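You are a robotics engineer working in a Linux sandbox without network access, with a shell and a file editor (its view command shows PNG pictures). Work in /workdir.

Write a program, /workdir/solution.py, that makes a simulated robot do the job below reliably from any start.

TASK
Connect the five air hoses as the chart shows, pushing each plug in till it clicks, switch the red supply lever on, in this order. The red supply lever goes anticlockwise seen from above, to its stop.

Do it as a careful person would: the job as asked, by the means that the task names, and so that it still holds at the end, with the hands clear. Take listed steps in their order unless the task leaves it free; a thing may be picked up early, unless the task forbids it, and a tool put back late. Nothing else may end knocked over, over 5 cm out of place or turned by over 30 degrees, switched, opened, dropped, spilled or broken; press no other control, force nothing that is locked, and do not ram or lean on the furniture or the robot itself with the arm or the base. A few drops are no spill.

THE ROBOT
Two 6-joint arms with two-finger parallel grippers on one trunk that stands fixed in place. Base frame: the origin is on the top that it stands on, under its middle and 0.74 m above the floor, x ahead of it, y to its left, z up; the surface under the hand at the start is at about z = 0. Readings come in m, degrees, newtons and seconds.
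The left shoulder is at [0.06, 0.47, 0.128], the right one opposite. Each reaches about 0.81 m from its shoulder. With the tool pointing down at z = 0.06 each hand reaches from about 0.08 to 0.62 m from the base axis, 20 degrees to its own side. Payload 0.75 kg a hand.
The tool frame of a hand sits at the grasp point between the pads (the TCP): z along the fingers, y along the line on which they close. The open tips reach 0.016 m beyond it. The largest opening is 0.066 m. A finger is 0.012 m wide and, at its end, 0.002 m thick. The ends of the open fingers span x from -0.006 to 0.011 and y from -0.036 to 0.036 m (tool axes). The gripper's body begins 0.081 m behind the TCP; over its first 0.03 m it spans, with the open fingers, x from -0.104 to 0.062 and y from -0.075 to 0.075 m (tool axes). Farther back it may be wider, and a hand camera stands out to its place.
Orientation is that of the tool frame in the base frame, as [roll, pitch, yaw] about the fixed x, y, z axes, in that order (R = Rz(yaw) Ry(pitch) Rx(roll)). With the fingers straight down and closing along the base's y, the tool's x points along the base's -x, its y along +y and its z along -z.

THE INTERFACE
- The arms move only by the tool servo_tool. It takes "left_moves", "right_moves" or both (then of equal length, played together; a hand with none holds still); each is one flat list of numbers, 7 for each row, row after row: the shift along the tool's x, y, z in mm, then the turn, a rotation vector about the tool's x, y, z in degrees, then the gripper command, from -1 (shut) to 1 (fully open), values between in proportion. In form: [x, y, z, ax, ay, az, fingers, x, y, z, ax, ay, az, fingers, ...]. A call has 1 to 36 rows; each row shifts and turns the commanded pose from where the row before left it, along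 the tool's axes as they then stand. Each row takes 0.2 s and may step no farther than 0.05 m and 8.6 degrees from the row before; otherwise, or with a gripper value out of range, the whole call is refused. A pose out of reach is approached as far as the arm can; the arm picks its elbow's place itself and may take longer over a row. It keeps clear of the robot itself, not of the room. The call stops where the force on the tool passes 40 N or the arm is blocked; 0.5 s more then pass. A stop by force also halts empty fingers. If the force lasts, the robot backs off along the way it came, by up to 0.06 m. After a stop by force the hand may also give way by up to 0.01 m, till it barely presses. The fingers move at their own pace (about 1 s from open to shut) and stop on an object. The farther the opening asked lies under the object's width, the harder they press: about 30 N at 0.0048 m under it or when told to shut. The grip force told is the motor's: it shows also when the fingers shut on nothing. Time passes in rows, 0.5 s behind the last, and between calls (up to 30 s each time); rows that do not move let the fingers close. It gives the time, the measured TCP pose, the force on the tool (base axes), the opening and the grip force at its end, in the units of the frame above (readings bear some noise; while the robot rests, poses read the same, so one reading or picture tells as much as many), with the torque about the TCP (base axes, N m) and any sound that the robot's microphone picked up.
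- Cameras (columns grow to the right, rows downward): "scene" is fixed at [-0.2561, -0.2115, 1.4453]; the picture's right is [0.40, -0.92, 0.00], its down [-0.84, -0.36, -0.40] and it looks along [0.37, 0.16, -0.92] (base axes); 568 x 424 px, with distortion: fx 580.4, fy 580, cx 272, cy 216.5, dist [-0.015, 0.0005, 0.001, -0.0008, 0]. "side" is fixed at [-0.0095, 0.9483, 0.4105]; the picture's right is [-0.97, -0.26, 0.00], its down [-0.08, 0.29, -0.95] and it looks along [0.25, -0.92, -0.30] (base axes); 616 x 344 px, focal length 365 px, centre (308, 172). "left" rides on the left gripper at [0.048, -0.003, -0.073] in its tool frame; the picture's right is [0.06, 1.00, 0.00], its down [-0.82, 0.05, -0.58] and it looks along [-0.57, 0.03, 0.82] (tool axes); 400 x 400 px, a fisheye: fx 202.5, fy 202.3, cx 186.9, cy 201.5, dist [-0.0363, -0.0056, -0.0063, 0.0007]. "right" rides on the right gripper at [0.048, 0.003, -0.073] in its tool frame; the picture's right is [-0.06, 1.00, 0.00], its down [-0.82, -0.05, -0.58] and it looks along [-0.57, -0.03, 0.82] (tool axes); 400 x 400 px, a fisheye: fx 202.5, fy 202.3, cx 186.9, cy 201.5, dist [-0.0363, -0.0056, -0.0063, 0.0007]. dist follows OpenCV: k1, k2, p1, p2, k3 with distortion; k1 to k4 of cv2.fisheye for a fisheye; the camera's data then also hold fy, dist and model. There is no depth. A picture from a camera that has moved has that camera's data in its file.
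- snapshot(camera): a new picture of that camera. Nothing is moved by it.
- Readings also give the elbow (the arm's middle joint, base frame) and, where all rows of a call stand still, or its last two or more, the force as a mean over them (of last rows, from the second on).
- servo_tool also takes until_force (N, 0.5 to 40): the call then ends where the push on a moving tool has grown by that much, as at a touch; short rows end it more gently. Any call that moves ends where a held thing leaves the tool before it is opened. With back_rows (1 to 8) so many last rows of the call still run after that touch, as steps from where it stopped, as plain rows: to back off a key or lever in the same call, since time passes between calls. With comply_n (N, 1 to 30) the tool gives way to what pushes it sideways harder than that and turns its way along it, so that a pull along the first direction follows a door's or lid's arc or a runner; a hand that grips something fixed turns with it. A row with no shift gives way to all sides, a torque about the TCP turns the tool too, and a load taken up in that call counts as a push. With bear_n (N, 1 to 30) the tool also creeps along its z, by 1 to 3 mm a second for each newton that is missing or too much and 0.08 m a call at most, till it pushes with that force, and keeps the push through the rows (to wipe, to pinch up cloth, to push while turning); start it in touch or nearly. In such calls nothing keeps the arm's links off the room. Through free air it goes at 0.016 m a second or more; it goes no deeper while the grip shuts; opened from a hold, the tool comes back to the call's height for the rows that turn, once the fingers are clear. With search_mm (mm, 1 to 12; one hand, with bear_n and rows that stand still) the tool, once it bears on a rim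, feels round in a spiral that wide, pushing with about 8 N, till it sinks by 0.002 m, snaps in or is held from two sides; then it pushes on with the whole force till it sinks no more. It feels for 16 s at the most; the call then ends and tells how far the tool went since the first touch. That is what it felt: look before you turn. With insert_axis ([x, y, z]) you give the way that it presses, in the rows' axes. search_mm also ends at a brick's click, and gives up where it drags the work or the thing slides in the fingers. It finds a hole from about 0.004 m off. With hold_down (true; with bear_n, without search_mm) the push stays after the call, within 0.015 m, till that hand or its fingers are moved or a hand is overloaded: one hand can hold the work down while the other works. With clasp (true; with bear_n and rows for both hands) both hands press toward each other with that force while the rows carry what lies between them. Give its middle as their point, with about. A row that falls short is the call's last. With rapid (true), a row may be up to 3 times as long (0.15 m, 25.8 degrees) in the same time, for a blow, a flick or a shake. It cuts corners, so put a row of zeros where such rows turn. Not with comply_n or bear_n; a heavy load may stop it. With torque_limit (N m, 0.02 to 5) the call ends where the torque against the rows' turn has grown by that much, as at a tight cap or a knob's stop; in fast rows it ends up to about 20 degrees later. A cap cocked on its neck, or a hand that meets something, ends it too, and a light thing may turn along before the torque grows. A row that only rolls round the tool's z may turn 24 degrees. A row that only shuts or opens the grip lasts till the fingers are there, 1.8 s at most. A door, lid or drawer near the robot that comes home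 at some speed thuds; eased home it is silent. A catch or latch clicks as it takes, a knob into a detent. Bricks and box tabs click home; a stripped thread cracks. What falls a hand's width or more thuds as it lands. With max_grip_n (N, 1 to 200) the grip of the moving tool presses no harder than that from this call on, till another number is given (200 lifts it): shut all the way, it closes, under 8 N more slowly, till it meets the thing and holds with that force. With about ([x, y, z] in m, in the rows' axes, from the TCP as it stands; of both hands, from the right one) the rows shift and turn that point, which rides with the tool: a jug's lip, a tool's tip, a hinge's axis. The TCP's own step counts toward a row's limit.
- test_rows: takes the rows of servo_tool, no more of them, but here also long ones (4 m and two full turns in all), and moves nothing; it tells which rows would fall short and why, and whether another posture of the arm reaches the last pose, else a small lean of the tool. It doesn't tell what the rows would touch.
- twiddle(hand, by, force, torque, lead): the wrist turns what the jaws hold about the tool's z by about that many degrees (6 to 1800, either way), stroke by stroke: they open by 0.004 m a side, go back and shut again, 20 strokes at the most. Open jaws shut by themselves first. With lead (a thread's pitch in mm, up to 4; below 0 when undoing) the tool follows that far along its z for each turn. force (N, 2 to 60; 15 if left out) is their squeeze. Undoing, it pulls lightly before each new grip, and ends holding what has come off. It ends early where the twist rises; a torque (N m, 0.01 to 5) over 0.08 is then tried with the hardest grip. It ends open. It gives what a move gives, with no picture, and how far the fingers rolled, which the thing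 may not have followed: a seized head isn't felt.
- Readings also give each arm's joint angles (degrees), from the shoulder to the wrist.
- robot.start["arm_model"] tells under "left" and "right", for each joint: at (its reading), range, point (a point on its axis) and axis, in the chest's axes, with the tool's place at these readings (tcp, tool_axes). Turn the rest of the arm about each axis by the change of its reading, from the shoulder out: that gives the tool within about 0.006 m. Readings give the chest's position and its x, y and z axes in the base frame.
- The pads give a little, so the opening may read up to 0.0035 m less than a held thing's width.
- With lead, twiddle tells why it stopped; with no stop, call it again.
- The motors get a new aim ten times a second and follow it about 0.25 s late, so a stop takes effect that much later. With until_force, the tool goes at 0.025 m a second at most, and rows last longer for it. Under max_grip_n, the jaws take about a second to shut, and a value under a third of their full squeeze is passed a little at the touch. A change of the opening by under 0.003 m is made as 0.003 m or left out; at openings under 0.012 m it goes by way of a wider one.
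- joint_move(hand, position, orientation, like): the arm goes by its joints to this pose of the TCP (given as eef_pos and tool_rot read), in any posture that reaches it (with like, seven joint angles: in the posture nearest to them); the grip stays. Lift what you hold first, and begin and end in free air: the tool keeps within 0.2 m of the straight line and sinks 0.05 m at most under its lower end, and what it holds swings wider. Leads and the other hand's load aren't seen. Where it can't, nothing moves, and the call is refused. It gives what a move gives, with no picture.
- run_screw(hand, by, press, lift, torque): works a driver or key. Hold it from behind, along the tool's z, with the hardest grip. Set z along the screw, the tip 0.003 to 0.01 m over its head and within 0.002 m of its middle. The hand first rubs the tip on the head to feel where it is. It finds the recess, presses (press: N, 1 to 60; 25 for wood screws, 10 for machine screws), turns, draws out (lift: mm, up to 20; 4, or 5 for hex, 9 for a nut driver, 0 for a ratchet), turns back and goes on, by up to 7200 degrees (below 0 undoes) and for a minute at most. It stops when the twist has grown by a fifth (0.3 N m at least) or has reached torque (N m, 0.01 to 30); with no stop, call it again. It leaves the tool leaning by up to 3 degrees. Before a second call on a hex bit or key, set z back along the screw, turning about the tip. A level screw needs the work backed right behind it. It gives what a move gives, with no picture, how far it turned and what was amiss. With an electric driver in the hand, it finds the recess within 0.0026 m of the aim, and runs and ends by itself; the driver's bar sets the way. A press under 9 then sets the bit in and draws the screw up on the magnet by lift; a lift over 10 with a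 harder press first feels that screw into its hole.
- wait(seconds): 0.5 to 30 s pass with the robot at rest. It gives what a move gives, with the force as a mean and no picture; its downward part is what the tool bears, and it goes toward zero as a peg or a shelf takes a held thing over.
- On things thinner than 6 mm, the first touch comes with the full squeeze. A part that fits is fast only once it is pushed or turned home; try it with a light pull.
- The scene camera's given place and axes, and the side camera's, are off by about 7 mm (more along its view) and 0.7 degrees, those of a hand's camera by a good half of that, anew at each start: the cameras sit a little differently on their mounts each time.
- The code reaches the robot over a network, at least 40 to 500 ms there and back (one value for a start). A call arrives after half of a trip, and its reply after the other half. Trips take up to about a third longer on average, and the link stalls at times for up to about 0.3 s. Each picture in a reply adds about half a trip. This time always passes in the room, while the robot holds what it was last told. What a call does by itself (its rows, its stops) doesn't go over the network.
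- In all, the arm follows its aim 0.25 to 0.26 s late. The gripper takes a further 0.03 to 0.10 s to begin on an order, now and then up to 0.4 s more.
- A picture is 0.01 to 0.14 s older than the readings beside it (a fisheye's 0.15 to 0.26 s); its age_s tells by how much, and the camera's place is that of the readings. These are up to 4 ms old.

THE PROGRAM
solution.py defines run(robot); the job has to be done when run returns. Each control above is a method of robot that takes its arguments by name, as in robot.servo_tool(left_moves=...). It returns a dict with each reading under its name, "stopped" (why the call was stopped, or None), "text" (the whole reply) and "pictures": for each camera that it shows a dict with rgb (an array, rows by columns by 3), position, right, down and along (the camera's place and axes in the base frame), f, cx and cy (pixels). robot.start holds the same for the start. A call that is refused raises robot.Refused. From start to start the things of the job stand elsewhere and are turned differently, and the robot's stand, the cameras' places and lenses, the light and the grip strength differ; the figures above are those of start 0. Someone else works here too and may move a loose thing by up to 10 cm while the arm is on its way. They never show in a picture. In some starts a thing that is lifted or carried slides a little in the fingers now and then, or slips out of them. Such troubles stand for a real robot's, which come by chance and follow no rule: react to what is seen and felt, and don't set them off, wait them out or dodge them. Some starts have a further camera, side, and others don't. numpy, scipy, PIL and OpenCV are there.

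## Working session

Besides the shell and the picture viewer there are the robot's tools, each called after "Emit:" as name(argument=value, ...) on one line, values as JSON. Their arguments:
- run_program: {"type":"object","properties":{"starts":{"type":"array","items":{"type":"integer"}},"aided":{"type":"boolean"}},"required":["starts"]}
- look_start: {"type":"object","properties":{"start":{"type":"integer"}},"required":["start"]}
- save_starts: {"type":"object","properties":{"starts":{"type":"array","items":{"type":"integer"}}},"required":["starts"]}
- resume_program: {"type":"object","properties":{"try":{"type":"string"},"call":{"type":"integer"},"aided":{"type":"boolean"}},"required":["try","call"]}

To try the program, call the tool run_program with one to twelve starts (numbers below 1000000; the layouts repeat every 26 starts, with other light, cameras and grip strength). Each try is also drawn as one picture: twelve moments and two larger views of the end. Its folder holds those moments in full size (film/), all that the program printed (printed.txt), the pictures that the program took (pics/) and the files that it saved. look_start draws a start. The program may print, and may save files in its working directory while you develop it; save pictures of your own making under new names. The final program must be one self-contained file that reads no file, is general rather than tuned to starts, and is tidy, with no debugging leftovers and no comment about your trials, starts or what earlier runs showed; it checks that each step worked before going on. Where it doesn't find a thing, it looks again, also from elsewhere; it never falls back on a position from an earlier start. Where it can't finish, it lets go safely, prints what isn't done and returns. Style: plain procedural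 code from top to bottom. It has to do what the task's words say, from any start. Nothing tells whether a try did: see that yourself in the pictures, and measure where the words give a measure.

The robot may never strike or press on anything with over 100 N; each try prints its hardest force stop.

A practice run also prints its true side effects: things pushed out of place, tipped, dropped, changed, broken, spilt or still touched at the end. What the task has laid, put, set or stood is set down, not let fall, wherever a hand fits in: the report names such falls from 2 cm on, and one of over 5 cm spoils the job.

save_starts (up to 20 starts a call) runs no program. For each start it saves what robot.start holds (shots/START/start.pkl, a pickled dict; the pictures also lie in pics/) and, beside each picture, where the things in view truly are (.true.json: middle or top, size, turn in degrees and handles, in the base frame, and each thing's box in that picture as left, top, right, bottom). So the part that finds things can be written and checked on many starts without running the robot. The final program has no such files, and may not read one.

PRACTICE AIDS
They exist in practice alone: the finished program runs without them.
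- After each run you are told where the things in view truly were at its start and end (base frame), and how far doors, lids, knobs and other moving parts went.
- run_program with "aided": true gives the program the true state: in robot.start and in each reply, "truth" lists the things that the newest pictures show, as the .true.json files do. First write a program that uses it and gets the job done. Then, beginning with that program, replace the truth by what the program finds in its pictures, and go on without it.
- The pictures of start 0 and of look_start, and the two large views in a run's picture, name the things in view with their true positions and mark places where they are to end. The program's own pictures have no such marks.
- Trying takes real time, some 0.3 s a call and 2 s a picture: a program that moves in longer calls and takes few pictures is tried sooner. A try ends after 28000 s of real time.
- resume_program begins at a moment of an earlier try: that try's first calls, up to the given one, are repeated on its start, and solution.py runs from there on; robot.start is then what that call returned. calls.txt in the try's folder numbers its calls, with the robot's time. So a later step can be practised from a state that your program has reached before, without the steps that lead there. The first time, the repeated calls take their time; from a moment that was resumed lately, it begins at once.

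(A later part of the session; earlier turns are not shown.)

```bash
cd /workdir && cat src/40_plan.py
```

```text
# ---------------------------------------------------------------- planning a grasp

HAND_BODY = np.array([[x, y, z] for x in (-0.104, -0.05, 0.0, 0.062) for y in (-0.075, -0.03, 0.03, 0.075)
                      for z in (-0.081, -0.14)] + [[x, y, -0.064] for x in (0.03, 0.07) for y in (-0.022, 0.022)])


def seated_box(port):
    """Round a seated plug and the stiff first stretch of its hose."""
    low = np.array([PORT_X + COLLAR_END - BODY_HALF - 0.012, PORT_Y[port] - BODY_RADIUS, PORT_Z - BODY_RADIUS])
    return low, np.array([PORT_X, PORT_Y[port] + BODY_RADIUS, PORT_Z + BODY_RADIUS])


def room_for_hand(job, place, angles, opening):
    """How near the hand comes to the rail, the plugs seated in it, the wall and the robot's feet."""
    points = np.vstack([finger_points(opening, -1), finger_points(opening, 1), HAND_BODY])
    points = place + points @ tool_axes(angles).T
    boxes = np.array(list(RAIL_BOXES) + [seated_box(port) for port in job.seated])
    local = to_rail(job.rail, points)[:, None]
    beyond = np.maximum(boxes[:, 0] - local, local - boxes[:, 1])
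    rail = (np.linalg.norm(np.maximum(beyond, 0), axis=2) + np.minimum(beyond.max(2), 0)).min()
    feet = min(np.maximum(np.linalg.norm(points[:, :2] - middle, axis=1) - radius, points[:, 2] - top).min()
               for middle, radius, top in robot_posts(job))
    return min(rail, feet - 0.008, points[:, 1].min() - WALL_Y)


def grip_place(place, angles):
    """Where the tool stands when it holds a plug lying there, the lower fingertip just off the bench."""
    axes = tool_axes(angles)
    height = TIP_GAP - (FINGER_ENDS @ axes[2]).min()
    along = (LYING_Z - height - axes[2, 0] * GRIP_X) / axes[2, 2]
    return np.r_[place[:2], LYING_Z] - axes @ [GRIP_X, 0, along]


def seating_lean(job, arm, port, pitch, spare=0.02):
    """The least lean with which this arm reaches the port holding a plug at this pitch, or None."""
    place = port_place(job.rail, port) - 0.013 * heading(job.rail[2]) + 0.009 * UP
    for lean in (0, 5, 10, 15):
        angles = (job.rail[2], -lean * arm.side, pitch)
        if reach_left(arm, place, angles) > spare:
            return angles[1]
    return None


def clutter_cost(plug, opening, skew):
    """How much of other things the fingers would land on or sweep in."""
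    local = NEAR_PLUG @ attitude(skew)
    x, y = np.abs(local[..., 0]), np.abs(local[..., 1])
    swept = (x < 0.011) & (y < opening / 2 + 0.004)
    brushed = (x < 0.014) & (y < opening / 2 + 0.009) & (plug.clutter > 2)
    return plug.clutter[swept | brushed].sum() / 40


def hose_end(job, colour, port):
    """1 for the port of a hose's left end, -1 for that of its right one."""
    return 1 if port == min(job.wiring[colour]) else -1


def bent_yaw(job, yaw, end):
    """A plug's heading, counted so that turning it to the rail's bends the hose into a plain U."""
    return job.rail[2] + 110 * end + wrapped(yaw - job.rail[2] - 110 * end)


def grasps(job, arm, plug, port=None):
    """This arm's best way to take the plug for each way round the wrist can turn, cheapest first.

    With a port, only the one that can seat the plug there.
    """
    if np.linalg.norm((plug.place - arm.shoulder)[:2]) > 0.67:
        return []
    if port is None:
        yaws, leans = wrapped(plug.yaw) + np.array([0, -180, 180, -360, 360]), (0, -12, 12, -24, 24)
        pitches = {pitch: 0 for pitch in (10, 0, -15, 20)}
    else:
        yaws, leans = [bent_yaw(job, plug.yaw, hose_end(job, plug.colour, port))], (0, -12, 12)
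        pitches = {pitch: seating_lean(job, arm, port, pitch) for pitch in (10, 0, 20)}
    ways = []
    for skew, opening in product((0, -10, 10, -20, 20), (0.038, 0.031, 0.026)):
        if opening > 0.024 + 0.0006 * abs(skew):
            fingers = (skew / 15) ** 2 + (0.038 - opening) ** 2 / 0.00015 + clutter_cost(plug, opening, skew)
            ways += [(fingers + abs(pitch - 10) / 25 + abs(later) / 15 + (lean / 12) ** 2, skew, lean, pitch, opening)
                     for lean in leans for pitch, later in pitches.items() if later is not None]
    found = []
    for yaw in yaws:
        best, reaches = Record(cost=np.inf), {}
        for cost, skew, lean, pitch, opening in sorted(ways) if abs(yaw - bearing(plug.place - arm.shoulder)) < 200 else []:
            if cost > best.cost:
                break
            angles = (yaw + skew, lean, pitch)
            if angles not in reaches:
                place = grip_place(plug.place, angles)
                reaches[angles] = place, min(reach_left(arm, place + up * UP, angles) for up in (0, 0.05))
            place, reach = reaches[angles]
            room = room_for_hand(job, place, angles, opening) if reach > 0.004 else 0
            cost += max(0.008 - room, 0) * 200 + max(0.02 - reach, 0) * 40 + trouble(job, plug, angles)
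            if room > 0.002 and cost < best.cost:
                best = Record(cost=cost, arm=arm, plug=plug, angles=np.array(angles), place=place, opening=opening,
                              skew=skew, reversed=abs(wrapped(yaw - plug.yaw)) > 90)
        found += [best] if best.cost < np.inf else []
    return sorted(found, key=lambda grasp: grasp.cost)


def trouble(job, plug, angles):
    """What speaks against a grasp because ones like it have failed."""
    return sum(1.0 + 2.5 * np.exp(-(np.linalg.norm(angles - tried) / 12) ** 2) for colour, place, tried in job.failures
               if colour == plug.colour and np.linalg.norm(place - plug.place) < 0.025)


# ---------------------------------------------------------------- choosing what to do next

EXTRA_MOVE = 5.0


def free_ports(job, colour):
    return [port for port in job.wiring[colour] if port not in job.seated]


def anchor_of(job, colour):
    """Where the hose leaves its one seated plug, or None."""
    for port in job.wiring[colour]:
        if port in job.seated:
            return port_place(job.rail, port) + (COLLAR_END - BODY_HALF) * heading(job.rail[2])
    return None


def dragged(plug, *stops):
    """A guess at where a plug gets to while the hose's other end is carried through these places."""
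    place, yaw = plug.place, plug.yaw
    for stop in stops:
        offset = (place - stop) * [1, 1, 0]
        pulled = np.linalg.norm(offset) - HOSE_LENGTH - 0.02
        if pulled > 0:
            place = place - unit(offset) * pulled
            yaw += min(pulled / 0.08, 1) * wrapped(bearing(offset) - yaw)
    return Record(place=place, yaw=yaw, colour=plug.colour)


def way_to_port(job, port):
    return [from_rail(job.rail, [x, PORT_Y[port], 0]) for x in (LANE_X + 0.03, PORT_X - BODY_HALF)]


def awkwardness(job, plug, port):
    """About how many extra moves a plug that lies so needs before it can go into the port."""
    yaw, excess = bent_yaw(job, plug.yaw, hose_end(job, plug.colour, port)), np.inf
    for arm in job.servers[port]:
        offset = plug.place - arm.shoulder
        far = np.hypot(offset[0], offset[1])
        excess = min(excess, (max(far - 0.54, 0) + max(0.22 - far, 0)) / 0.07
                     + max(abs(yaw - bearing(offset)) - 150, 0) / 40)
    excess += (max(0.11 - np.hypot(*plug.place[:2]), 0) + max(plug.place[0] - job.rail[0] - PORT_X + 0.06, 0)) / 0.05
    return min(excess, 1) + 0.15 * excess + 0.6 * bool(loops_over(job, plug.place))


def prospects(job, ends, ports):
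    """About how many extra moves the loose ends of a hose need before they are in these ports."""
    if len(ports) == 1:
        return 1.5 * awkwardness(job, ends[0], ports[0]) if ends else 0.7
    return min(awkwardness(job, order[0], first)
               + prospects(job, [dragged(end, *way_to_port(job, first)) for end in order[1:]], [second])
               for order in permutations(ends) for first, second in permutations(ports))


def under_loop(job, colour, place):
    """Whether this hose hangs over the place once it is connected."""
    x, y, _ = to_rail(job.rail, place)
    left, right = (PORT_Y[port] for port in sorted(job.wiring[colour]))
    depth = 0.425 * np.sqrt(HOSE_LENGTH ** 2 - (left - right) ** 2)
    return x > PORT_X - 0.048 - depth and right - 0.025 < y < left + 0.025


def loops_over(job, place):
    return [colour for colour in COLOURS if not free_ports(job, colour) and under_loop(job, colour, place)]


def covering_cost(job, colour, removed=None):
    """What speaks against connecting this hose now: the loose plugs and hoses that it would hang over."""
    others = [plug for plug in job.plugs if plug.colour != colour]
    hoses = sum(any(under_loop(job, colour, place) for place in np.linspace(first.place, second.place, 9))
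                for first, second in combinations(others, 2) if first.colour == second.colour)
    return 8.0 * sum(under_loop(job, colour, plug.place) for plug in others if plug is not removed) + 1.5 * hoses


def at_rail_foot(job, port, place, far):
    """Whether the place is so near this port that a plug seated there would be in the way of the hand."""
    x, y, _ = to_rail(job.rail, place)
    return x > PORT_X - far and abs(y - PORT_Y[port]) < far - 0.03


def spot_cost(job, plug, mates, spot):
    """What speaks against leaving the plug on this spot."""
    place = spot.place
    if place[0] < 0.02 or to_rail(job.rail, place)[0] > PORT_X - 0.07 or np.linalg.norm(place - plug.place) < 0.02:
        return np.inf
    others = np.array([np.linalg.norm(other.place - place) for other in job.plugs if other is not plug])
    ends = [spot] + [dragged(mate, place) for mate in mates]
    return (EXTRA_MOVE * prospects(job, ends, free_ports(job, plug.colour))
            + 8 * litter_at(job, place) + 8 * np.exp(-(others / 0.04) ** 2).sum()
            + max([2.5 + 7 * (len(free_ports(job, colour)) < 2 or under_loop(job, colour, plug.place))
                   for colour in COLOURS if colour != plug.colour and under_loop(job, colour, place)] + [0])
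            + 2 * np.linalg.norm(place - plug.place))


def resting_places(job, plug, mates):
    """Where the plug could be laid down with its hose at ease, and what each is worth: cheapest first."""
    ports, anchor, spots = free_ports(job, plug.colour), anchor_of(job, plug.colour), []
    if anchor is None:
        for x, y in product((LANE_X - 0.03, LANE_X + 0.01, LANE_X + 0.05, LANE_X + 0.09), np.arange(-0.39, 0.4, 0.03)):
            place = np.array([job.rail[0] + x, y, LYING_Z])
            away = place - (mates[0].place if mates else plug.place - 0.3 * heading(plug.yaw))
            spots += [(place, plug.yaw + wrapped(bearing(away) + bend - plug.yaw),
                       abs(bend) / 70 + 8 * max(HOSE_LENGTH - np.linalg.norm(away), 0)) for bend in (0, -35, 35)]
    else:
        end = hose_end(job, plug.colour, ports[0])
        for arc, chord, bend in product(range(-45, 166, 15), (1.0, 0.85), (0, -25, 25)):
            place = anchor + chord * (HOSE_LENGTH + 0.01) * np.sinc(arc / 360) * heading(job.rail[2] + end * (180 - arc / 2))
            spots.append((np.r_[place[:2], LYING_Z], job.rail[2] + end * (180 - arc) + bend,
                          abs(bend) / 50 + 3 * (1 - chord) + max(arc - 90, 0) / 60))
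    spots = [Record(place=place, yaw=yaw, colour=plug.colour, cost=strain) for place, yaw, strain in spots]
    for spot in spots:
        spot.cost += spot_cost(job, plug, mates, spot)
    return sorted((spot for spot in spots if spot.cost < np.inf), key=lambda spot: spot.cost)


def laying_angles(job, grasp, spot):
    """The tool's angles when it lays the plug on the spot, or None where the arm cannot do that."""
    yaw, ports = grasp.plug.yaw, free_ports(job, spot.colour)
    if len(ports) == 1:
        yaw = bent_yaw(job, yaw, hose_end(job, spot.colour, ports[0]))
    angles = grasp.angles + [spot.yaw - yaw, 0, 0]
    return angles if fits_at(job, grasp.arm, grip_place(spot.place, angles), angles) else None


def fits_at(job, arm, place, angles):
    """Whether the hand can stand there and rise from there."""
    return (min(reach_left(arm, place + up * UP, angles) for up in (0, 0.05)) > 0.004
            and room_for_hand(job, place, angles, 0.03) > 0.012)


def pinned_length(job, plug):
    """How far behind the plug a connected hose lies over its hose, within a hand's width; else zero."""
    return max([point.length for point in plug.hose[:6] for colour in point.under if not free_ports(job, colour)] + [0])


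def lifting_cost(job, plug):
    """What speaks against lifting the plug: other hoses that would come up with it."""
    snagged = sum(colour == plug.colour and np.linalg.norm(place - plug.place) < 0.04 for colour, place in job.snags)
    return 8.0 * (snagged + bool(pinned_length(job, plug))) + 2.0 * any(point.under for point in plug.hose[:6])


def lever_arm(job, arm, port):
    """How far the port's axis passes from the arm's first joint, which bears most of the push."""
    return abs((port_place(job.rail, port) - arm.shoulder) @ heading(job.rail[2] + 90))


def seatings(job, plug, mates):
    """Moves that take the plug to a port."""
    ports, others = free_ports(job, plug.colour), [other for other in job.plugs if other is not plug]
    for port in ports:
        after = 4.0 * sum(at_rail_foot(job, port, other.place, 0.1) for other in others)
        if len(ports) == 2:
            end, left = hose_end(job, plug.colour, port), [dragged(mate, *way_to_port(job, port)) for mate in mates]
            after += (EXTRA_MOVE * prospects(job, left, [other for other in ports if other != port])
                      + 7.0 * any(at_rail_foot(job, port, mate.place, 0.15) for mate in left)
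                      + max(-20 - end * bent_yaw(job, plug.yaw, end), 0) / 15)
        for arm in job.servers[port]:
            weakness = 30 * max(lever_arm(job, arm, port) - 0.45, 0) + job.misses.count((arm.hand, port))
            for grasp in grasps(job, arm, plug, port):
                yield Record(kind='seat', grasp=grasp, port=port, cost=after + weakness)


def shiftings(job, plug, mates):
    """Moves that lay the plug where it can be taken better."""
    spots = resting_places(job, plug, mates)
    for arm in job.arms.values():
        near = [spot for spot in spots if np.linalg.norm((spot.place - arm.shoulder)[:2]) < 0.6]
        for grasp in grasps(job, arm, plug):
            spot = next((spot for spot in near if laying_angles(job, grasp, spot) is not None), None)
            if spot:
                yield Record(kind='shift', grasp=grasp, spot=spot, cost=EXTRA_MOVE - 1.5 + spot.cost)


def tuggings(job, plug, mates):
    """Moves that draw the plug out into the open by its hose."""
    anchor, pinned = anchor_of(job, plug.colour), pinned_length(job, plug)
    for pinch in [point for point in plug.hose[1::2] if point.length > pinned + 0.025]:
        pinch.clutter, pulls = clutter_round(pinch.cam, pinch), []
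        for way, far in product(range(-100, 101, 20), (0.07, 0.11, 0.15)):
            end = pinch.place + far * heading(job.rail[2] + 180 + way)
            back, trailing = plug.place - end, pinch.length - COLLAR_END
            if np.linalg.norm(back) > trailing + 0.04 and (
                    anchor is None or np.linalg.norm(end - anchor) < HOSE_LENGTH - pinch.length - 0.05):
                spot = Record(colour=plug.colour, place=end + trailing * unit(back), yaw=bearing(back))
                pulls.append((spot_cost(job, plug, mates, spot) + abs(way) / 100, end - pinch.place))
        pulls = sorted((pull for pull in pulls if pull[0] < np.inf), key=lambda pull: pull[0])
        for grasp in [grasp for arm in job.arms.values() for grasp in grasps(job, arm, pinch)[:2]] if pulls else []:
            for cost, pull in pulls:
                if all(fits_at(job, grasp.arm, grasp.place + share * pull, grasp.angles) for share in (1, 0.6)):
                    yield Record(kind='tug', grasp=grasp, pull=pull, cost=EXTRA_MOVE + 2 + cost + 10 * pinch.length)
                    break


def moves_for(job, plug, focus):
    """What can be done with this plug: records with a kind, a grasp and a cost, which counts what is left to do.

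    While hoses of the focus colours are being finished, other plugs are only moved out of their way.
    """
    mates = [other for other in job.plugs if other.colour == plug.colour and other is not plug]
    needed = EXTRA_MOVE * prospects(job, [plug] + mates, free_ports(job, plug.colour))
    choice = focus or {other.colour for other in job.plugs}
    least, cleared = (min(covering_cost(job, colour, removed) for colour in choice) for removed in (None, plug))
    out_of_turn = covering_cost(job, plug.colour) - least
    shifting = job.shifts.count(plug.colour) + (cleared - least or out_of_turn)
    lifting, moves = lifting_cost(job, plug), []
    for kind, extra, enough in ((seatings, lifting + out_of_turn, 1.5 + cleared - least),
                                (shiftings, lifting + shifting, 9.0 + shifting), (tuggings, 4 + shifting, 0)):
        if plug.colour not in choice and (kind is not shiftings or cleared == least):
            continue
        for move in kind(job, plug, mates):
            move.plug, move.mates = plug, mates
            move.cost += move.grasp.cost + 3 * plug.doubt - needed
            move.cost = max(move.cost, move.cost / 4) + extra
            moves.append(move)
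        if any(move.cost < enough for move in moves):
            break
    return moves
```

```bash
cd /workdir && cat src/50_act.py
```

```text
# ---------------------------------------------------------------- looking for the plugs

def travel(job, arm, place, angles):
    """Go there over the top of everything, and round the arm's own base."""
    place, angles = np.array(place, float), np.array(angles, float)
    legs = []
    if np.linalg.norm((place - arm.place)[:2]) > 0.04 or np.abs(angles - arm.angles).max() > 25:
        start, end = (within_reach(arm, np.r_[at[:2], max(at[2], CRUISE_Z)], held)
                      for at, held in ((arm.place, arm.angles), (place, angles)))
        legs += [(np.r_[arm.place[:2], max(arm.place[2], CARRY_Z)], arm.angles, 0.03), (start, arm.angles, 0.045)]
        (near, first), (far, last) = ((np.hypot(*(at - arm.shoulder)[:2]), bearing(at - arm.shoulder)) for at in (start, end))
        for t, turned in ((0.25, 0.12), (0.5, 0.5), (0.75, 0.88), (1.0, 1.0)):
            at = arm.shoulder + (near + (far - near) * t) * heading(first + (last - first) * t)
            at = np.array([min(at[0], max(start[0], end[0], 0.3)), at[1], start[2] + (end[2] - start[2]) * t])
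            now = arm.angles + (angles - arm.angles) * turned + [(last - first) * (t - turned), 0, 0]
            legs.append((within_reach(arm, at, now), now, 0.045))
    return move(job, arm, *legs, (place, angles, 0.03), rest=2)


def park(job, arm):
    """Take the empty hand to its lookout."""
    arm.opening = FULL_OPENING
    for _ in range(3):
        if np.linalg.norm(arm.place - lookout(arm)) > 0.001 or arm.adrift:
            travel(job, arm, lookout(arm), (0, 0, LOOKOUT_PITCH))
            regain_command(job, arm)


def other_arm(job, arm):
    return job.arms['right' if arm.hand == 'left' else 'left']


def note_plugs(job, cam):
    """Add what a picture shows to what is known of the loose plugs and of the litter of hoses."""
    for plug in find_plugs(job, cam, [colour for colour in COLOURS if free_ports(job, colour)]):
        for colour, place in job.phantoms:
            if colour == plug.colour and np.linalg.norm(place - plug.place) < 0.02:
                plug.doubt, plug.sharpness = plug.doubt + 0.5, plug.sharpness / 3
        job.sightings.append(plug)
    job.litter = np.maximum(job.litter, sample(cam, cam['things'], bench_grid(0.004, LITTER_STEP)))
    job.plugs = []
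    for plug in sorted(job.sightings, key=lambda plug: -plug.sharpness):
        alike = sum(other.colour == plug.colour for other in job.plugs)
        if alike < len(free_ports(job, plug.colour)) and all(
                np.linalg.norm(plug.place - other.place) > (0.028 if other.colour == plug.colour else 0.01)
                for other in job.plugs):
            job.plugs.append(plug)
            plug.hose = max((other.hose for other in job.sightings if other.colour == plug.colour
                             and np.linalg.norm(other.place - plug.place) < 0.015), key=len)


def litter_at(job, place):
    row, column = np.round((place[:2] - BENCH_CORNER) / LITTER_STEP).astype(int)
    return job.litter[max(row - 7, 0):row + 8, max(column - 7, 0):column + 8].mean()


def look_round(job, last):
    """Find the loose plugs, from as many places as it takes. last is the arm that is still out over the bench."""
    job.sightings, job.litter = [], np.zeros(bench_grid(0, LITTER_STEP).shape[:2])
    views = [(last, (0.2, 0.08, 0.22), -20), (last, None, 0), (other_arm(job, last), None, 0)]
    extra = [((0.2, 0.08, 0.22), 70), ((0.29, 0.3, 0.2), 90), ((0.12, 0.17, 0.17), -100), ((0.27, 0.12, 0.17), -90),
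             ((0.3, 0.42, 0.2), 0)]
    views += [(arm, place, yaw) for place, yaw in extra for arm in (other_arm(job, last), last)]
    for count, (arm, place, yaw) in enumerate(views):
        if count >= 3 and sum(plug.doubt < (0.5 if count < 7 else 1) for plug in job.plugs) == len(PORT_Y) - len(job.seated):
            break
        if place is None:
            park(job, arm)
        else:
            park(job, other_arm(job, arm))
            arm.opening, angles = FULL_OPENING, (yaw * arm.side, 0, LOOKOUT_PITCH)
            place = np.array(place) * [1, arm.side, 1]
            place[0] = min(place[0], job.rail[0] - 0.1)
            travel(job, arm, within_reach(arm, place, angles), angles)
        note_plugs(job, snapshot(job, arm))
    print('  look', count, ' '.join('%s(%.2f,%.2f,%d)%s' % (p.colour[:3], *p.place[:2], p.yaw, '?' * bool(p.doubt >= 0.5)) for p in job.plugs))  #dev


def look_closer(job, grasp):
    """The plug as seen from just above it, following it if it has been moved; None if it is gone."""
    arm, plug = grasp.arm, grasp.plug
    park(job, other_arm(job, arm))
    arm.opening = FULL_OPENING
    for height in (HOVER_Z, 0.17):
        place = np.r_[grasp.place[:2], height]
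        if room_for_hand(job, place, grasp.angles, FULL_OPENING) < 0.012:
            place[2] = max(place[2], 0.125)
        travel(job, arm, within_reach(arm, place, grasp.angles), grasp.angles)
        mates = [other.place for other in job.plugs if other.colour == plug.colour and other is not plug]
        seen = [other for other in find_plugs(job, snapshot(job, arm), [plug.colour])
                if np.linalg.norm(other.place - plug.place) < (0.03 if height == HOVER_Z else 0.13)
                and all(np.linalg.norm(other.place - place) > 0.02 for place in mates)]
        if seen:
            closest = min(seen, key=lambda other: np.linalg.norm(other.place - plug.place))
            closest.close = arm if np.linalg.norm(closest.place - plug.place) < 0.03 else None
            return closest
    return None


def best_move(job, focus):
    """The cheapest move, its plug checked from close by; None where there is nothing to be done."""
    moves = [move for plug in job.plugs for move in moves_for(job, plug, focus)]
    latest = None
    for patience in range(8):
        if not any(not focus or move.plug.colour in focus and move.cost < 20 for move in moves):
            break
        best = min(moves, key=lambda move: move.cost - (1 + patience) * (move.plug is latest))
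        plug = best.plug
        if best.kind == 'tug' or plug is latest and plug.close is best.grasp.arm:
            return best
        latest = look_closer(job, best.grasp)
        print('  closer', plug.colour, plug.place[:2].round(3), 'cost %.1f' % best.cost, '->', latest and (latest.place[:2].round(3), round(latest.yaw)))  #dev
        job.plugs = [other for other in job.plugs if other is not plug]
        moves = [move for move in moves if move.plug is not plug]
        if latest:
            job.plugs.append(latest)
            moves += moves_for(job, latest, focus)
        else:
            job.phantoms.append((plug.colour, plug.place))
    return None


def next_move(job):
    """Hoses tangle least when each is finished before the next is begun."""
    begun = [colour for colour in COLOURS if len(free_ports(job, colour)) == 1]
    return begun and best_move(job, begun) or best_move(job, [])


# ---------------------------------------------------------------- picking, carrying and laying down

def lowest_tip(arm):
    place, axes = tool_pose(arm)
    return (place + (FINGER_ENDS + np.sign(FINGER_ENDS) * [0, max(arm.width / 2 - BODY_RADIUS, 0), 0]) @ axes.T)[:, 2].min()


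def way_down(angles):
    """The fingers go down along their own lean."""
    return tool_axes(angles)[:, 2] * [1, 1, 0] * (abs(angles[1]) > 5) - UP


def descend(job, arm, place, angles):
    """Lower the hand to a place at the bench in steps, each making up for how far it trailed the last."""
    lead = np.zeros(3)
    for height, step in ((0.028, 0.015), (0.007, 0.009), (0.0, 0.004)):
        goal = place - way_down(angles) * height
        if not move(job, arm, (goal + lead, angles, step), rest=1, until_force=25):
            return False
        error = goal - tool_pose(arm)[0]
        lead += np.clip(error, -0.008, 0.008) if height > 0.01 else np.clip(error, -0.002, 0.002)
    if error[2] < -0.0015:
        return move(job, arm, (goal + lead, angles, 0.004), rest=1, until_force=25)
    return True


def rise(job, arm):
    place = arm.place - way_down(arm.angles) * max(CARRY_Z - arm.place[2], 0.02)
    return move(job, arm, (place, arm.angles, 0.015), rest=1)


def holding(arm):
    return 0.0125 < arm.width < 0.0215


def pick(job, grasp):
    """Take the plug from the bench and lift it. Gives what is known of it in the fingers, or None."""
    arm, angles = grasp.arm, grasp.angles
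    arm.opening = grasp.opening
    if not travel(job, arm, grasp.place - way_down(angles) * 0.05, angles):
        return None
    reached = descend(job, arm, grasp.place, angles)
    print('   down', mm(tool_pose(arm)[0] - grasp.place), 'gap', mm(lowest_tip(arm)), arm.force, end=' ')  #dev
    if reached and lowest_tip(arm) < 0.0075:
        set_fingers(job, arm, 0.0)
        print('width', mm(arm.width), end=' ')  #dev
        if not holding(arm):
            set_fingers(job, arm, grasp.opening)
    place, axes = tool_pose(arm)
    depth = (axes.T @ (grasp.plug.place - place))[2]
    rise(job, arm)
    print('lifted', mm(arm.width))  #dev
    if arm.opening == 0 and holding(arm):
        return Record(arm=arm, colour=grasp.plug.colour, grasp=grasp, caught=False,
                      numbers=np.array([GRIP_X, 0, depth, 0, angles[2], 0]))
    return None


def hose_needed(job, anchor, place, yaw):
    """The length of hose from a seated plug to a plug with this pose."""
    chord = (place + COLLAR_END * heading(yaw) - anchor)[:2]
    bends = np.radians(np.abs([wrapped(bearing(chord) - job.rail[2] - 180), wrapped(bearing(chord) - yaw)]))
    return np.linalg.norm(chord) + BEND_RADIUS * (bends - np.sin(bends)).sum()


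def carry(job, held, place, angles):
    """Carry the plug there, out round the front of the hoses that hang from the rail. If it catches, go back."""
    arm, anchor = held.arm, anchor_of(job, held.colour)
    legs = [(arm.place, arm.angles, 0.025)]
    start, end = to_rail(job.rail, arm.place), to_rail(job.rail, place)
    for t in np.linspace(0, 1, 8)[1:-1]:
        x, y, _ = start + (end - start) * [t, min(max(t - 0.1, 0) / 0.7, 1), 0]
        now = arm.angles + (angles - arm.angles) * t
        if abs(end[1] - start[1]) > 0.06:
            loops = any(other.colour != held.colour and abs(PORT_Y[port] - y) < 0.12 for port, other in job.seated.items())
            x = min(x, LANE_X + (0.01 if loops else 0.04)) if t < 0.8 else x
        for x in sorted(np.arange(x - 0.1, PORT_X - 0.05, 0.01), key=lambda other: abs(other - x)):
            at = from_rail(job.rail, [x, y, CARRY_Z])
            yaw = now[0] + 180 * held.grasp.reversed
            if (reach_left(arm, at, now) > 0 and room_for_hand(job, at, now, 0.02) > 0.015
                    and (anchor is None or hose_needed(job, anchor, at, yaw) < HOSE_LENGTH - 0.005)):
                legs.append((at, now, 0.025))
                break
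    held.caught = not move(job, arm, *legs[1:], (place, angles, 0.02), rest=2)
    if held.caught:
        nearest = np.argmin([np.linalg.norm(leg[0] - arm.place) for leg in legs])
        move(job, arm, *legs[nearest::-1], rest=2)
    return holding(arm) and not held.caught


def let_go(job, arm):
    set_fingers(job, arm, 0.028)
    rise(job, arm)


def lay_down(job, held, spots):
    """Set the plug down on the first of these spots that the arm can reach, else where it was taken."""
    arm = held.arm
    ways = ((spot.place, laying_angles(job, held.grasp, spot)) for spot in spots)
    place, angles = next((way for way in ways if way[1] is not None), (held.grasp.plug.place, held.grasp.angles))
    place = grip_place(place, angles)
    above = place - way_down(angles) * (CARRY_Z - place[2])
    if holding(arm) and (held.caught or not carry(job, held, above, angles)):
        place, angles = arm.place + way_down(arm.angles) * (arm.place[2] - place[2]), arm.angles
    if holding(arm):
        descend(job, arm, place, angles)
    let_go(job, arm)


def tug(job, grasp, pull):
    """Pinch a hose and draw it along just above the bench. Tells whether that worked."""
    arm, angles, drawn = grasp.arm, grasp.angles, False
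    arm.opening, low = grasp.opening, grasp.place - 0.0013 * UP
    if travel(job, arm, low - way_down(angles) * 0.05, angles) and descend(job, arm, low, angles):
        set_fingers(job, arm, 0.0)
        print('   pinch', mm(arm.width), mm(lowest_tip(arm)), arm.force)  #dev
        if 0.0015 < arm.width < 0.009:
            legs = [(arm.place + share * pull + height * UP, angles, 0.01)
                    for share, height in ((0.05, 0.02), (0.2, 0.032), (0.85, 0.032), (1, 0.008))]
            drawn = move(job, arm, *legs, rest=1, until_force=30)
    let_go(job, arm)
    return drawn


# ---------------------------------------------------------------- seating a plug

def seating_angles(job, held, port):
    """The tool's angles that put the held plug along the port, or None where the hand cannot stand so."""
    yaw, pitch = job.rail[2] - held.numbers[3], held.numbers[4]
    for spare in (0.02, 0.012, 0.003):
        lean = seating_lean(job, held.arm, port, pitch, spare)
        if lean is not None and -16 < pitch < 32:
            return np.array([yaw, lean, pitch])
    return None


def find_mouth(job, cam, port):
    """The middle of the port's mouth, corrected across the line of sight by the picture."""
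    expected = port_place(job.rail, port)
    for place, _, _ in find_bores(cam, job.rail, expected, 0.007, 0.007)[:1]:
        sight = unit(place - cam['position'])
        return cam['position'] + sight * (sight @ (expected - cam['position']))
    return None


def likely_offset(misses):
    """Where to aim, from the mouth as it is seen, given where the stem has already met the port's face."""
    spots = plane_grid(np.zeros(3), [0, 1, 0], [0, 0, 1], (-0.004, 0.0041), (-0.004, 0.0041), 0.0005).reshape(-1, 3)
    odds = 1 / (1 + (spots[:, 1] / 0.0017) ** 2 + (spots[:, 2] / 0.0024) ** 2) ** 3
    for miss in misses:
        odds *= 1 - 0.9 * np.exp(-(np.linalg.norm((spots - miss)[:, 1:], axis=1) / 0.0014) ** 4)
    return spots[((np.linalg.norm(spots[:, None] - spots, axis=2) < 0.0012) @ odds).argmax()]


def pushing_pose(job, held, depth, force, tilt):
    """Where to send the tool so that the stem's tip stands at this depth in the port and pushes with this force.

    The joints are springs, so they are commanded as far beyond as the force bends them.
    """
    arm, axis, axes = held.arm, heading(job.rail[2]), tool_axes(held.angles + [0, 0, tilt])
    tip = axes @ tip_in_tool(held)
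    q = inverse(arm, held.aim + depth * axis - tip + held.lead, axes, arm.q)
    torques = forward(arm, q)[2].T @ np.r_[force * axis, np.cross(tip, force * axis)]
    place, axes, _ = forward(arm, q + torques / JOINT_STIFFNESS)
    return place, tool_angles(axes, held.angles)


def steer(job, held, depth, thrusts=((0, 0),), step=0.045):
    """Send the stem's tip to this depth, with these pairs of force and tilt in turn.

    Leaves in held.tip where it has got to: its depth, and how far it is left of the aim and above it.
    Before the port the hand makes up for how far it trails; in the bore it follows the plug instead.
    """
    arm, rail_axes = held.arm, attitude(job.rail[2])
    through = move(job, arm, *[(*pushing_pose(job, held, depth, *thrust), step) for thrust in thrusts], rest=1)
    held.tip = (stem_tip(held) - held.aim) @ rail_axes
    error, in_free_air = np.clip(held.tip - [depth, 0, 0], -0.004, 0.004), depth < -0.002 or not holding(arm)
    if in_free_air or held.tip[0] < 0.003:
        held.lead = held.lead - rail_axes @ (error * [0.5 * in_free_air, 0.5, 0.5])
    else:
        held.aim = held.aim + rail_axes @ (error * [0, 0.3, 0.3])
    print('   press %.1f %d' % (depth * 1000, max(thrusts)[0] + 0.0), mm(held.tip), mm(held.lead), held.arm.force, mm(held.arm.width), 'SNAP' * ('snap' in job.heard), 'ROCK' * (len(thrusts) > 4))  #dev
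    return through and holding(arm)


def line_up(job, held):
    """Bring the stem onto the port's axis a little before it, coming from behind as it will go on."""
    return all(steer(job, held, depth, step=0.006) for depth in (-0.04, -0.032, -0.026, -0.022, -0.019))


def creep_up(job, held):
    """Close in on the port's face in short steps, and once more if the stem arrives off the axis."""
    for again in range(3):
        if again and not steer(job, held, -0.022, step=0.006):
            return False
        if not all(steer(job, held, depth) for depth in np.arange(-0.0155, -0.002, 0.0025)):
            return False
        if np.linalg.norm(held.tip[1:]) < 0.001:
            break
    return True


def feel_in(job, held):
    """Push the stem in, harder only as long as it gives way. Tells whether it is in the bore."""
    for depth, force, reached in ((-0.0005, 0, -1), (0.002, 0, -1), (0.004, 2, -1), (0.005, 4, 0.0015),
                                  (0.006, 8, 0.003), (0.008, 13, 0.0055)):
        if not steer(job, held, depth, [(force, 0)]) or held.tip[0] < reached:
            return False
    return True


def push_home(job, held):
    """Push in short thrusts, each harder than the last, until the plug clicks. Ends with the force eased off."""
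    steady = min(23, STEADY_TORQUE / lever_arm(job, held.arm, held.port))
    rocking = [(steady, tilt) for tilt in (0, 1.5, 3, 1.5, 0, -1.5, -3, -1.5, 0)]
    for thrusts in ([(18, 0)] * 2, [(23, 0)] * 2, rocking, [(28, 0)] * 2, [(32, 0)] * 2):
        if held.port in (1, 7) and held.port not in job.seated and job.robot.truth: break  #dev
        if 'snap' not in job.heard and holding(held.arm) and 0.004 < held.tip[0] < PORT_DEPTH + 0.004:
            steer(job, held, min(held.tip[0] + 0.003, PORT_DEPTH), thrusts + [(13, 0)])
    steer(job, held, held.tip[0] - 0.002, step=0.02)
    held.clicked = 'snap' in job.heard


def seat(job, held, port):
    """Put the held plug into the port. Tells whether it went in; held.clicked tells whether it is home."""
    arm, mouth, misses = held.arm, port_place(job.rail, port), []
    held.port, held.aim, held.lead = port, mouth, np.array([0.002, 0.0, 0.002])
    held.angles, job.heard = seating_angles(job, held, port), ''
    if held.angles is None or not carry(job, held, mouth - 0.085 * heading(job.rail[2]) + 0.012 * UP, held.angles):
        return False
    for _ in range(7):
        if not line_up(job, held):
            break
        cam = snapshot(job, arm)
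        seen = see_held_plug(arm, cam, held)
        print('   held', seen, held.note, mm(held.numbers[:3]), held.numbers[3:].round(1), check_truth(job, held))  #dev
        angles = seating_angles(job, held, port)
        if not seen or angles is None:
            break
        change, held.angles = np.abs(angles - held.angles).max(), angles
        if change > 6:
            continue
        found = find_mouth(job, cam, port)
        print('   mouth', None if found is None else mm(found - port_place(job.rail, port)), mm(likely_offset(misses)))  #dev
        mouth = mouth if found is None else found
        held.aim = mouth + attitude(job.rail[2]) @ likely_offset(misses)
        if not creep_up(job, held):
            break
        if feel_in(job, held):
            push_home(job, held)
            if held.clicked or held.tip[0] > 0.008:
                return True
        else:
            misses.append((stem_tip(held) - mouth) @ attitude(job.rail[2]))
    move(job, arm, (tool_pose(arm)[0] - 0.04 * heading(job.rail[2]), held.angles, 0.01), rest=1)
    return False


# ---------------------------------------------------------------- checking a connection

def inspect(job, held):
    """How far this plug stands out of its port, seen from just above it; None where the port is empty."""
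    arm, angles = held.arm, (job.rail[2], 0, 0)
    park(job, other_arm(job, arm))
    arm.opening = FULL_OPENING
    for aside in (0.0, 0.025, -0.025):
        place = from_rail(job.rail, [PORT_X, PORT_Y[held.port] + aside, 0.115])
        travel(job, arm, within_reach(arm, place, angles), angles)
        out = standing_out(job, snapshot(job, arm), held.port)
        print('   inspect', held.port, None if out is None else mm(out), standing_out.note)  #dev
        if out is not None:
            return out
    return None


def push_again(job, held, out):
    """Take a plug afresh that stands out of its port by so much, and push it home."""
    arm, depth = held.arm, max(PORT_DEPTH - out, 0.005)
    held.numbers = np.array([GRIP_X - 0.002, 0, 0.008, 0, 10, 0])
    held.angles, job.heard = seating_angles(job, held, held.port), ''
    place = held.aim + (depth - 0.016) * heading(job.rail[2]) - tool_axes(held.angles) @ tip_in_tool(held)
    if arm.adrift:
        regain_command(job, arm)
    arm.opening = 0.028
    if travel(job, arm, place + 0.05 * UP, held.angles) and descend(job, arm, place, held.angles):
        for short in (0.012, 0.009, 0.006, 0.003, 0.0):
            steer(job, held, depth - short)
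        set_fingers(job, arm, 0.0)
        print('   again', mm(arm.width))  #dev
        if holding(arm) and steer(job, held, depth + 0.002, [(8, 0)]):
            push_home(job, held)
    let_go(job, arm)


def secure(job, port):
    """See that the plug in this port is home, pushing it again where it is not. Strike it off where it has come out."""
    held = job.seated[port]
    out = inspect(job, held)
    for _ in range(3):
        if out is not None and (out > 0.0022 or not held.clicked):
            push_again(job, held, out)
            out = inspect(job, held)
    if out is None:
        print('The', job.seated.pop(port).colour, 'hose has come out of', PORT_NAMES[port])
    return out is not None and out < (0.003 if held.clicked else 0.0015)


# ---------------------------------------------------------------- making a move

def firmly_held(held):
    return abs(held.numbers[0] - GRIP_X) < 0.007 and held.numbers[2] < 0.0175


def make_move(job, move):
    """Pick the plug and seat it, or bring it to where it can be taken better."""
    grasp, arm, plug = move.grasp, move.grasp.arm, move.plug
    failure = (plug.colour, grasp.plug.place, grasp.angles)
    print('%.0f' % job.reply['time'], arm.hand, plug.colour, plug.place[:2].round(3), grasp.angles.round(), grasp.opening, 'grasp %.1f cost %.1f' % (grasp.cost, move.cost), '->', PORT_NAMES[move.port] if move.kind == 'seat' else (move.spot.place[:2].round(3), round(move.spot.yaw)) if move.kind == 'shift' else ('TUG', grasp.place[:2].round(3), move.pull[:2].round(2)), 'PINNED' * bool(pinned_length(job, plug)))  #dev
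    if move.kind != 'seat':
        job.shifts.append(plug.colour)
    if move.kind == 'tug':
        park(job, other_arm(job, arm))
        if not tug(job, grasp, move.pull):
            job.failures.append(failure)
        return
    held = pick(job, grasp)
    if held is None:
        job.failures.append(failure)
        let_go(job, arm)
    elif move.kind == 'shift':
        lay_down(job, held, [move.spot])
    elif not see_held_plug(arm, snapshot(job, arm), held):
        print('   not seen', held.note)  #dev
        job.failures.append(failure)
        lay_down(job, held, [])
    elif (firmly_held(held) or len(job.misses) > 3) and seat(job, held, move.port):
        let_go(job, arm)
        held.grasp, job.seated[move.port] = None, held
        if held.clicked or secure(job, move.port):
            print('The', plug.colour, 'hose has clicked into', PORT_NAMES[move.port])
    else:
        print('   NOT SEATED', mm(held.numbers[:3]))  #dev
        job.misses.append((arm.hand, move.port))
        lay_down(job, held, resting_places(job, plug, move.mates))
    if held and held.caught:
        job.snags.append((plug.colour, plug.place))
```

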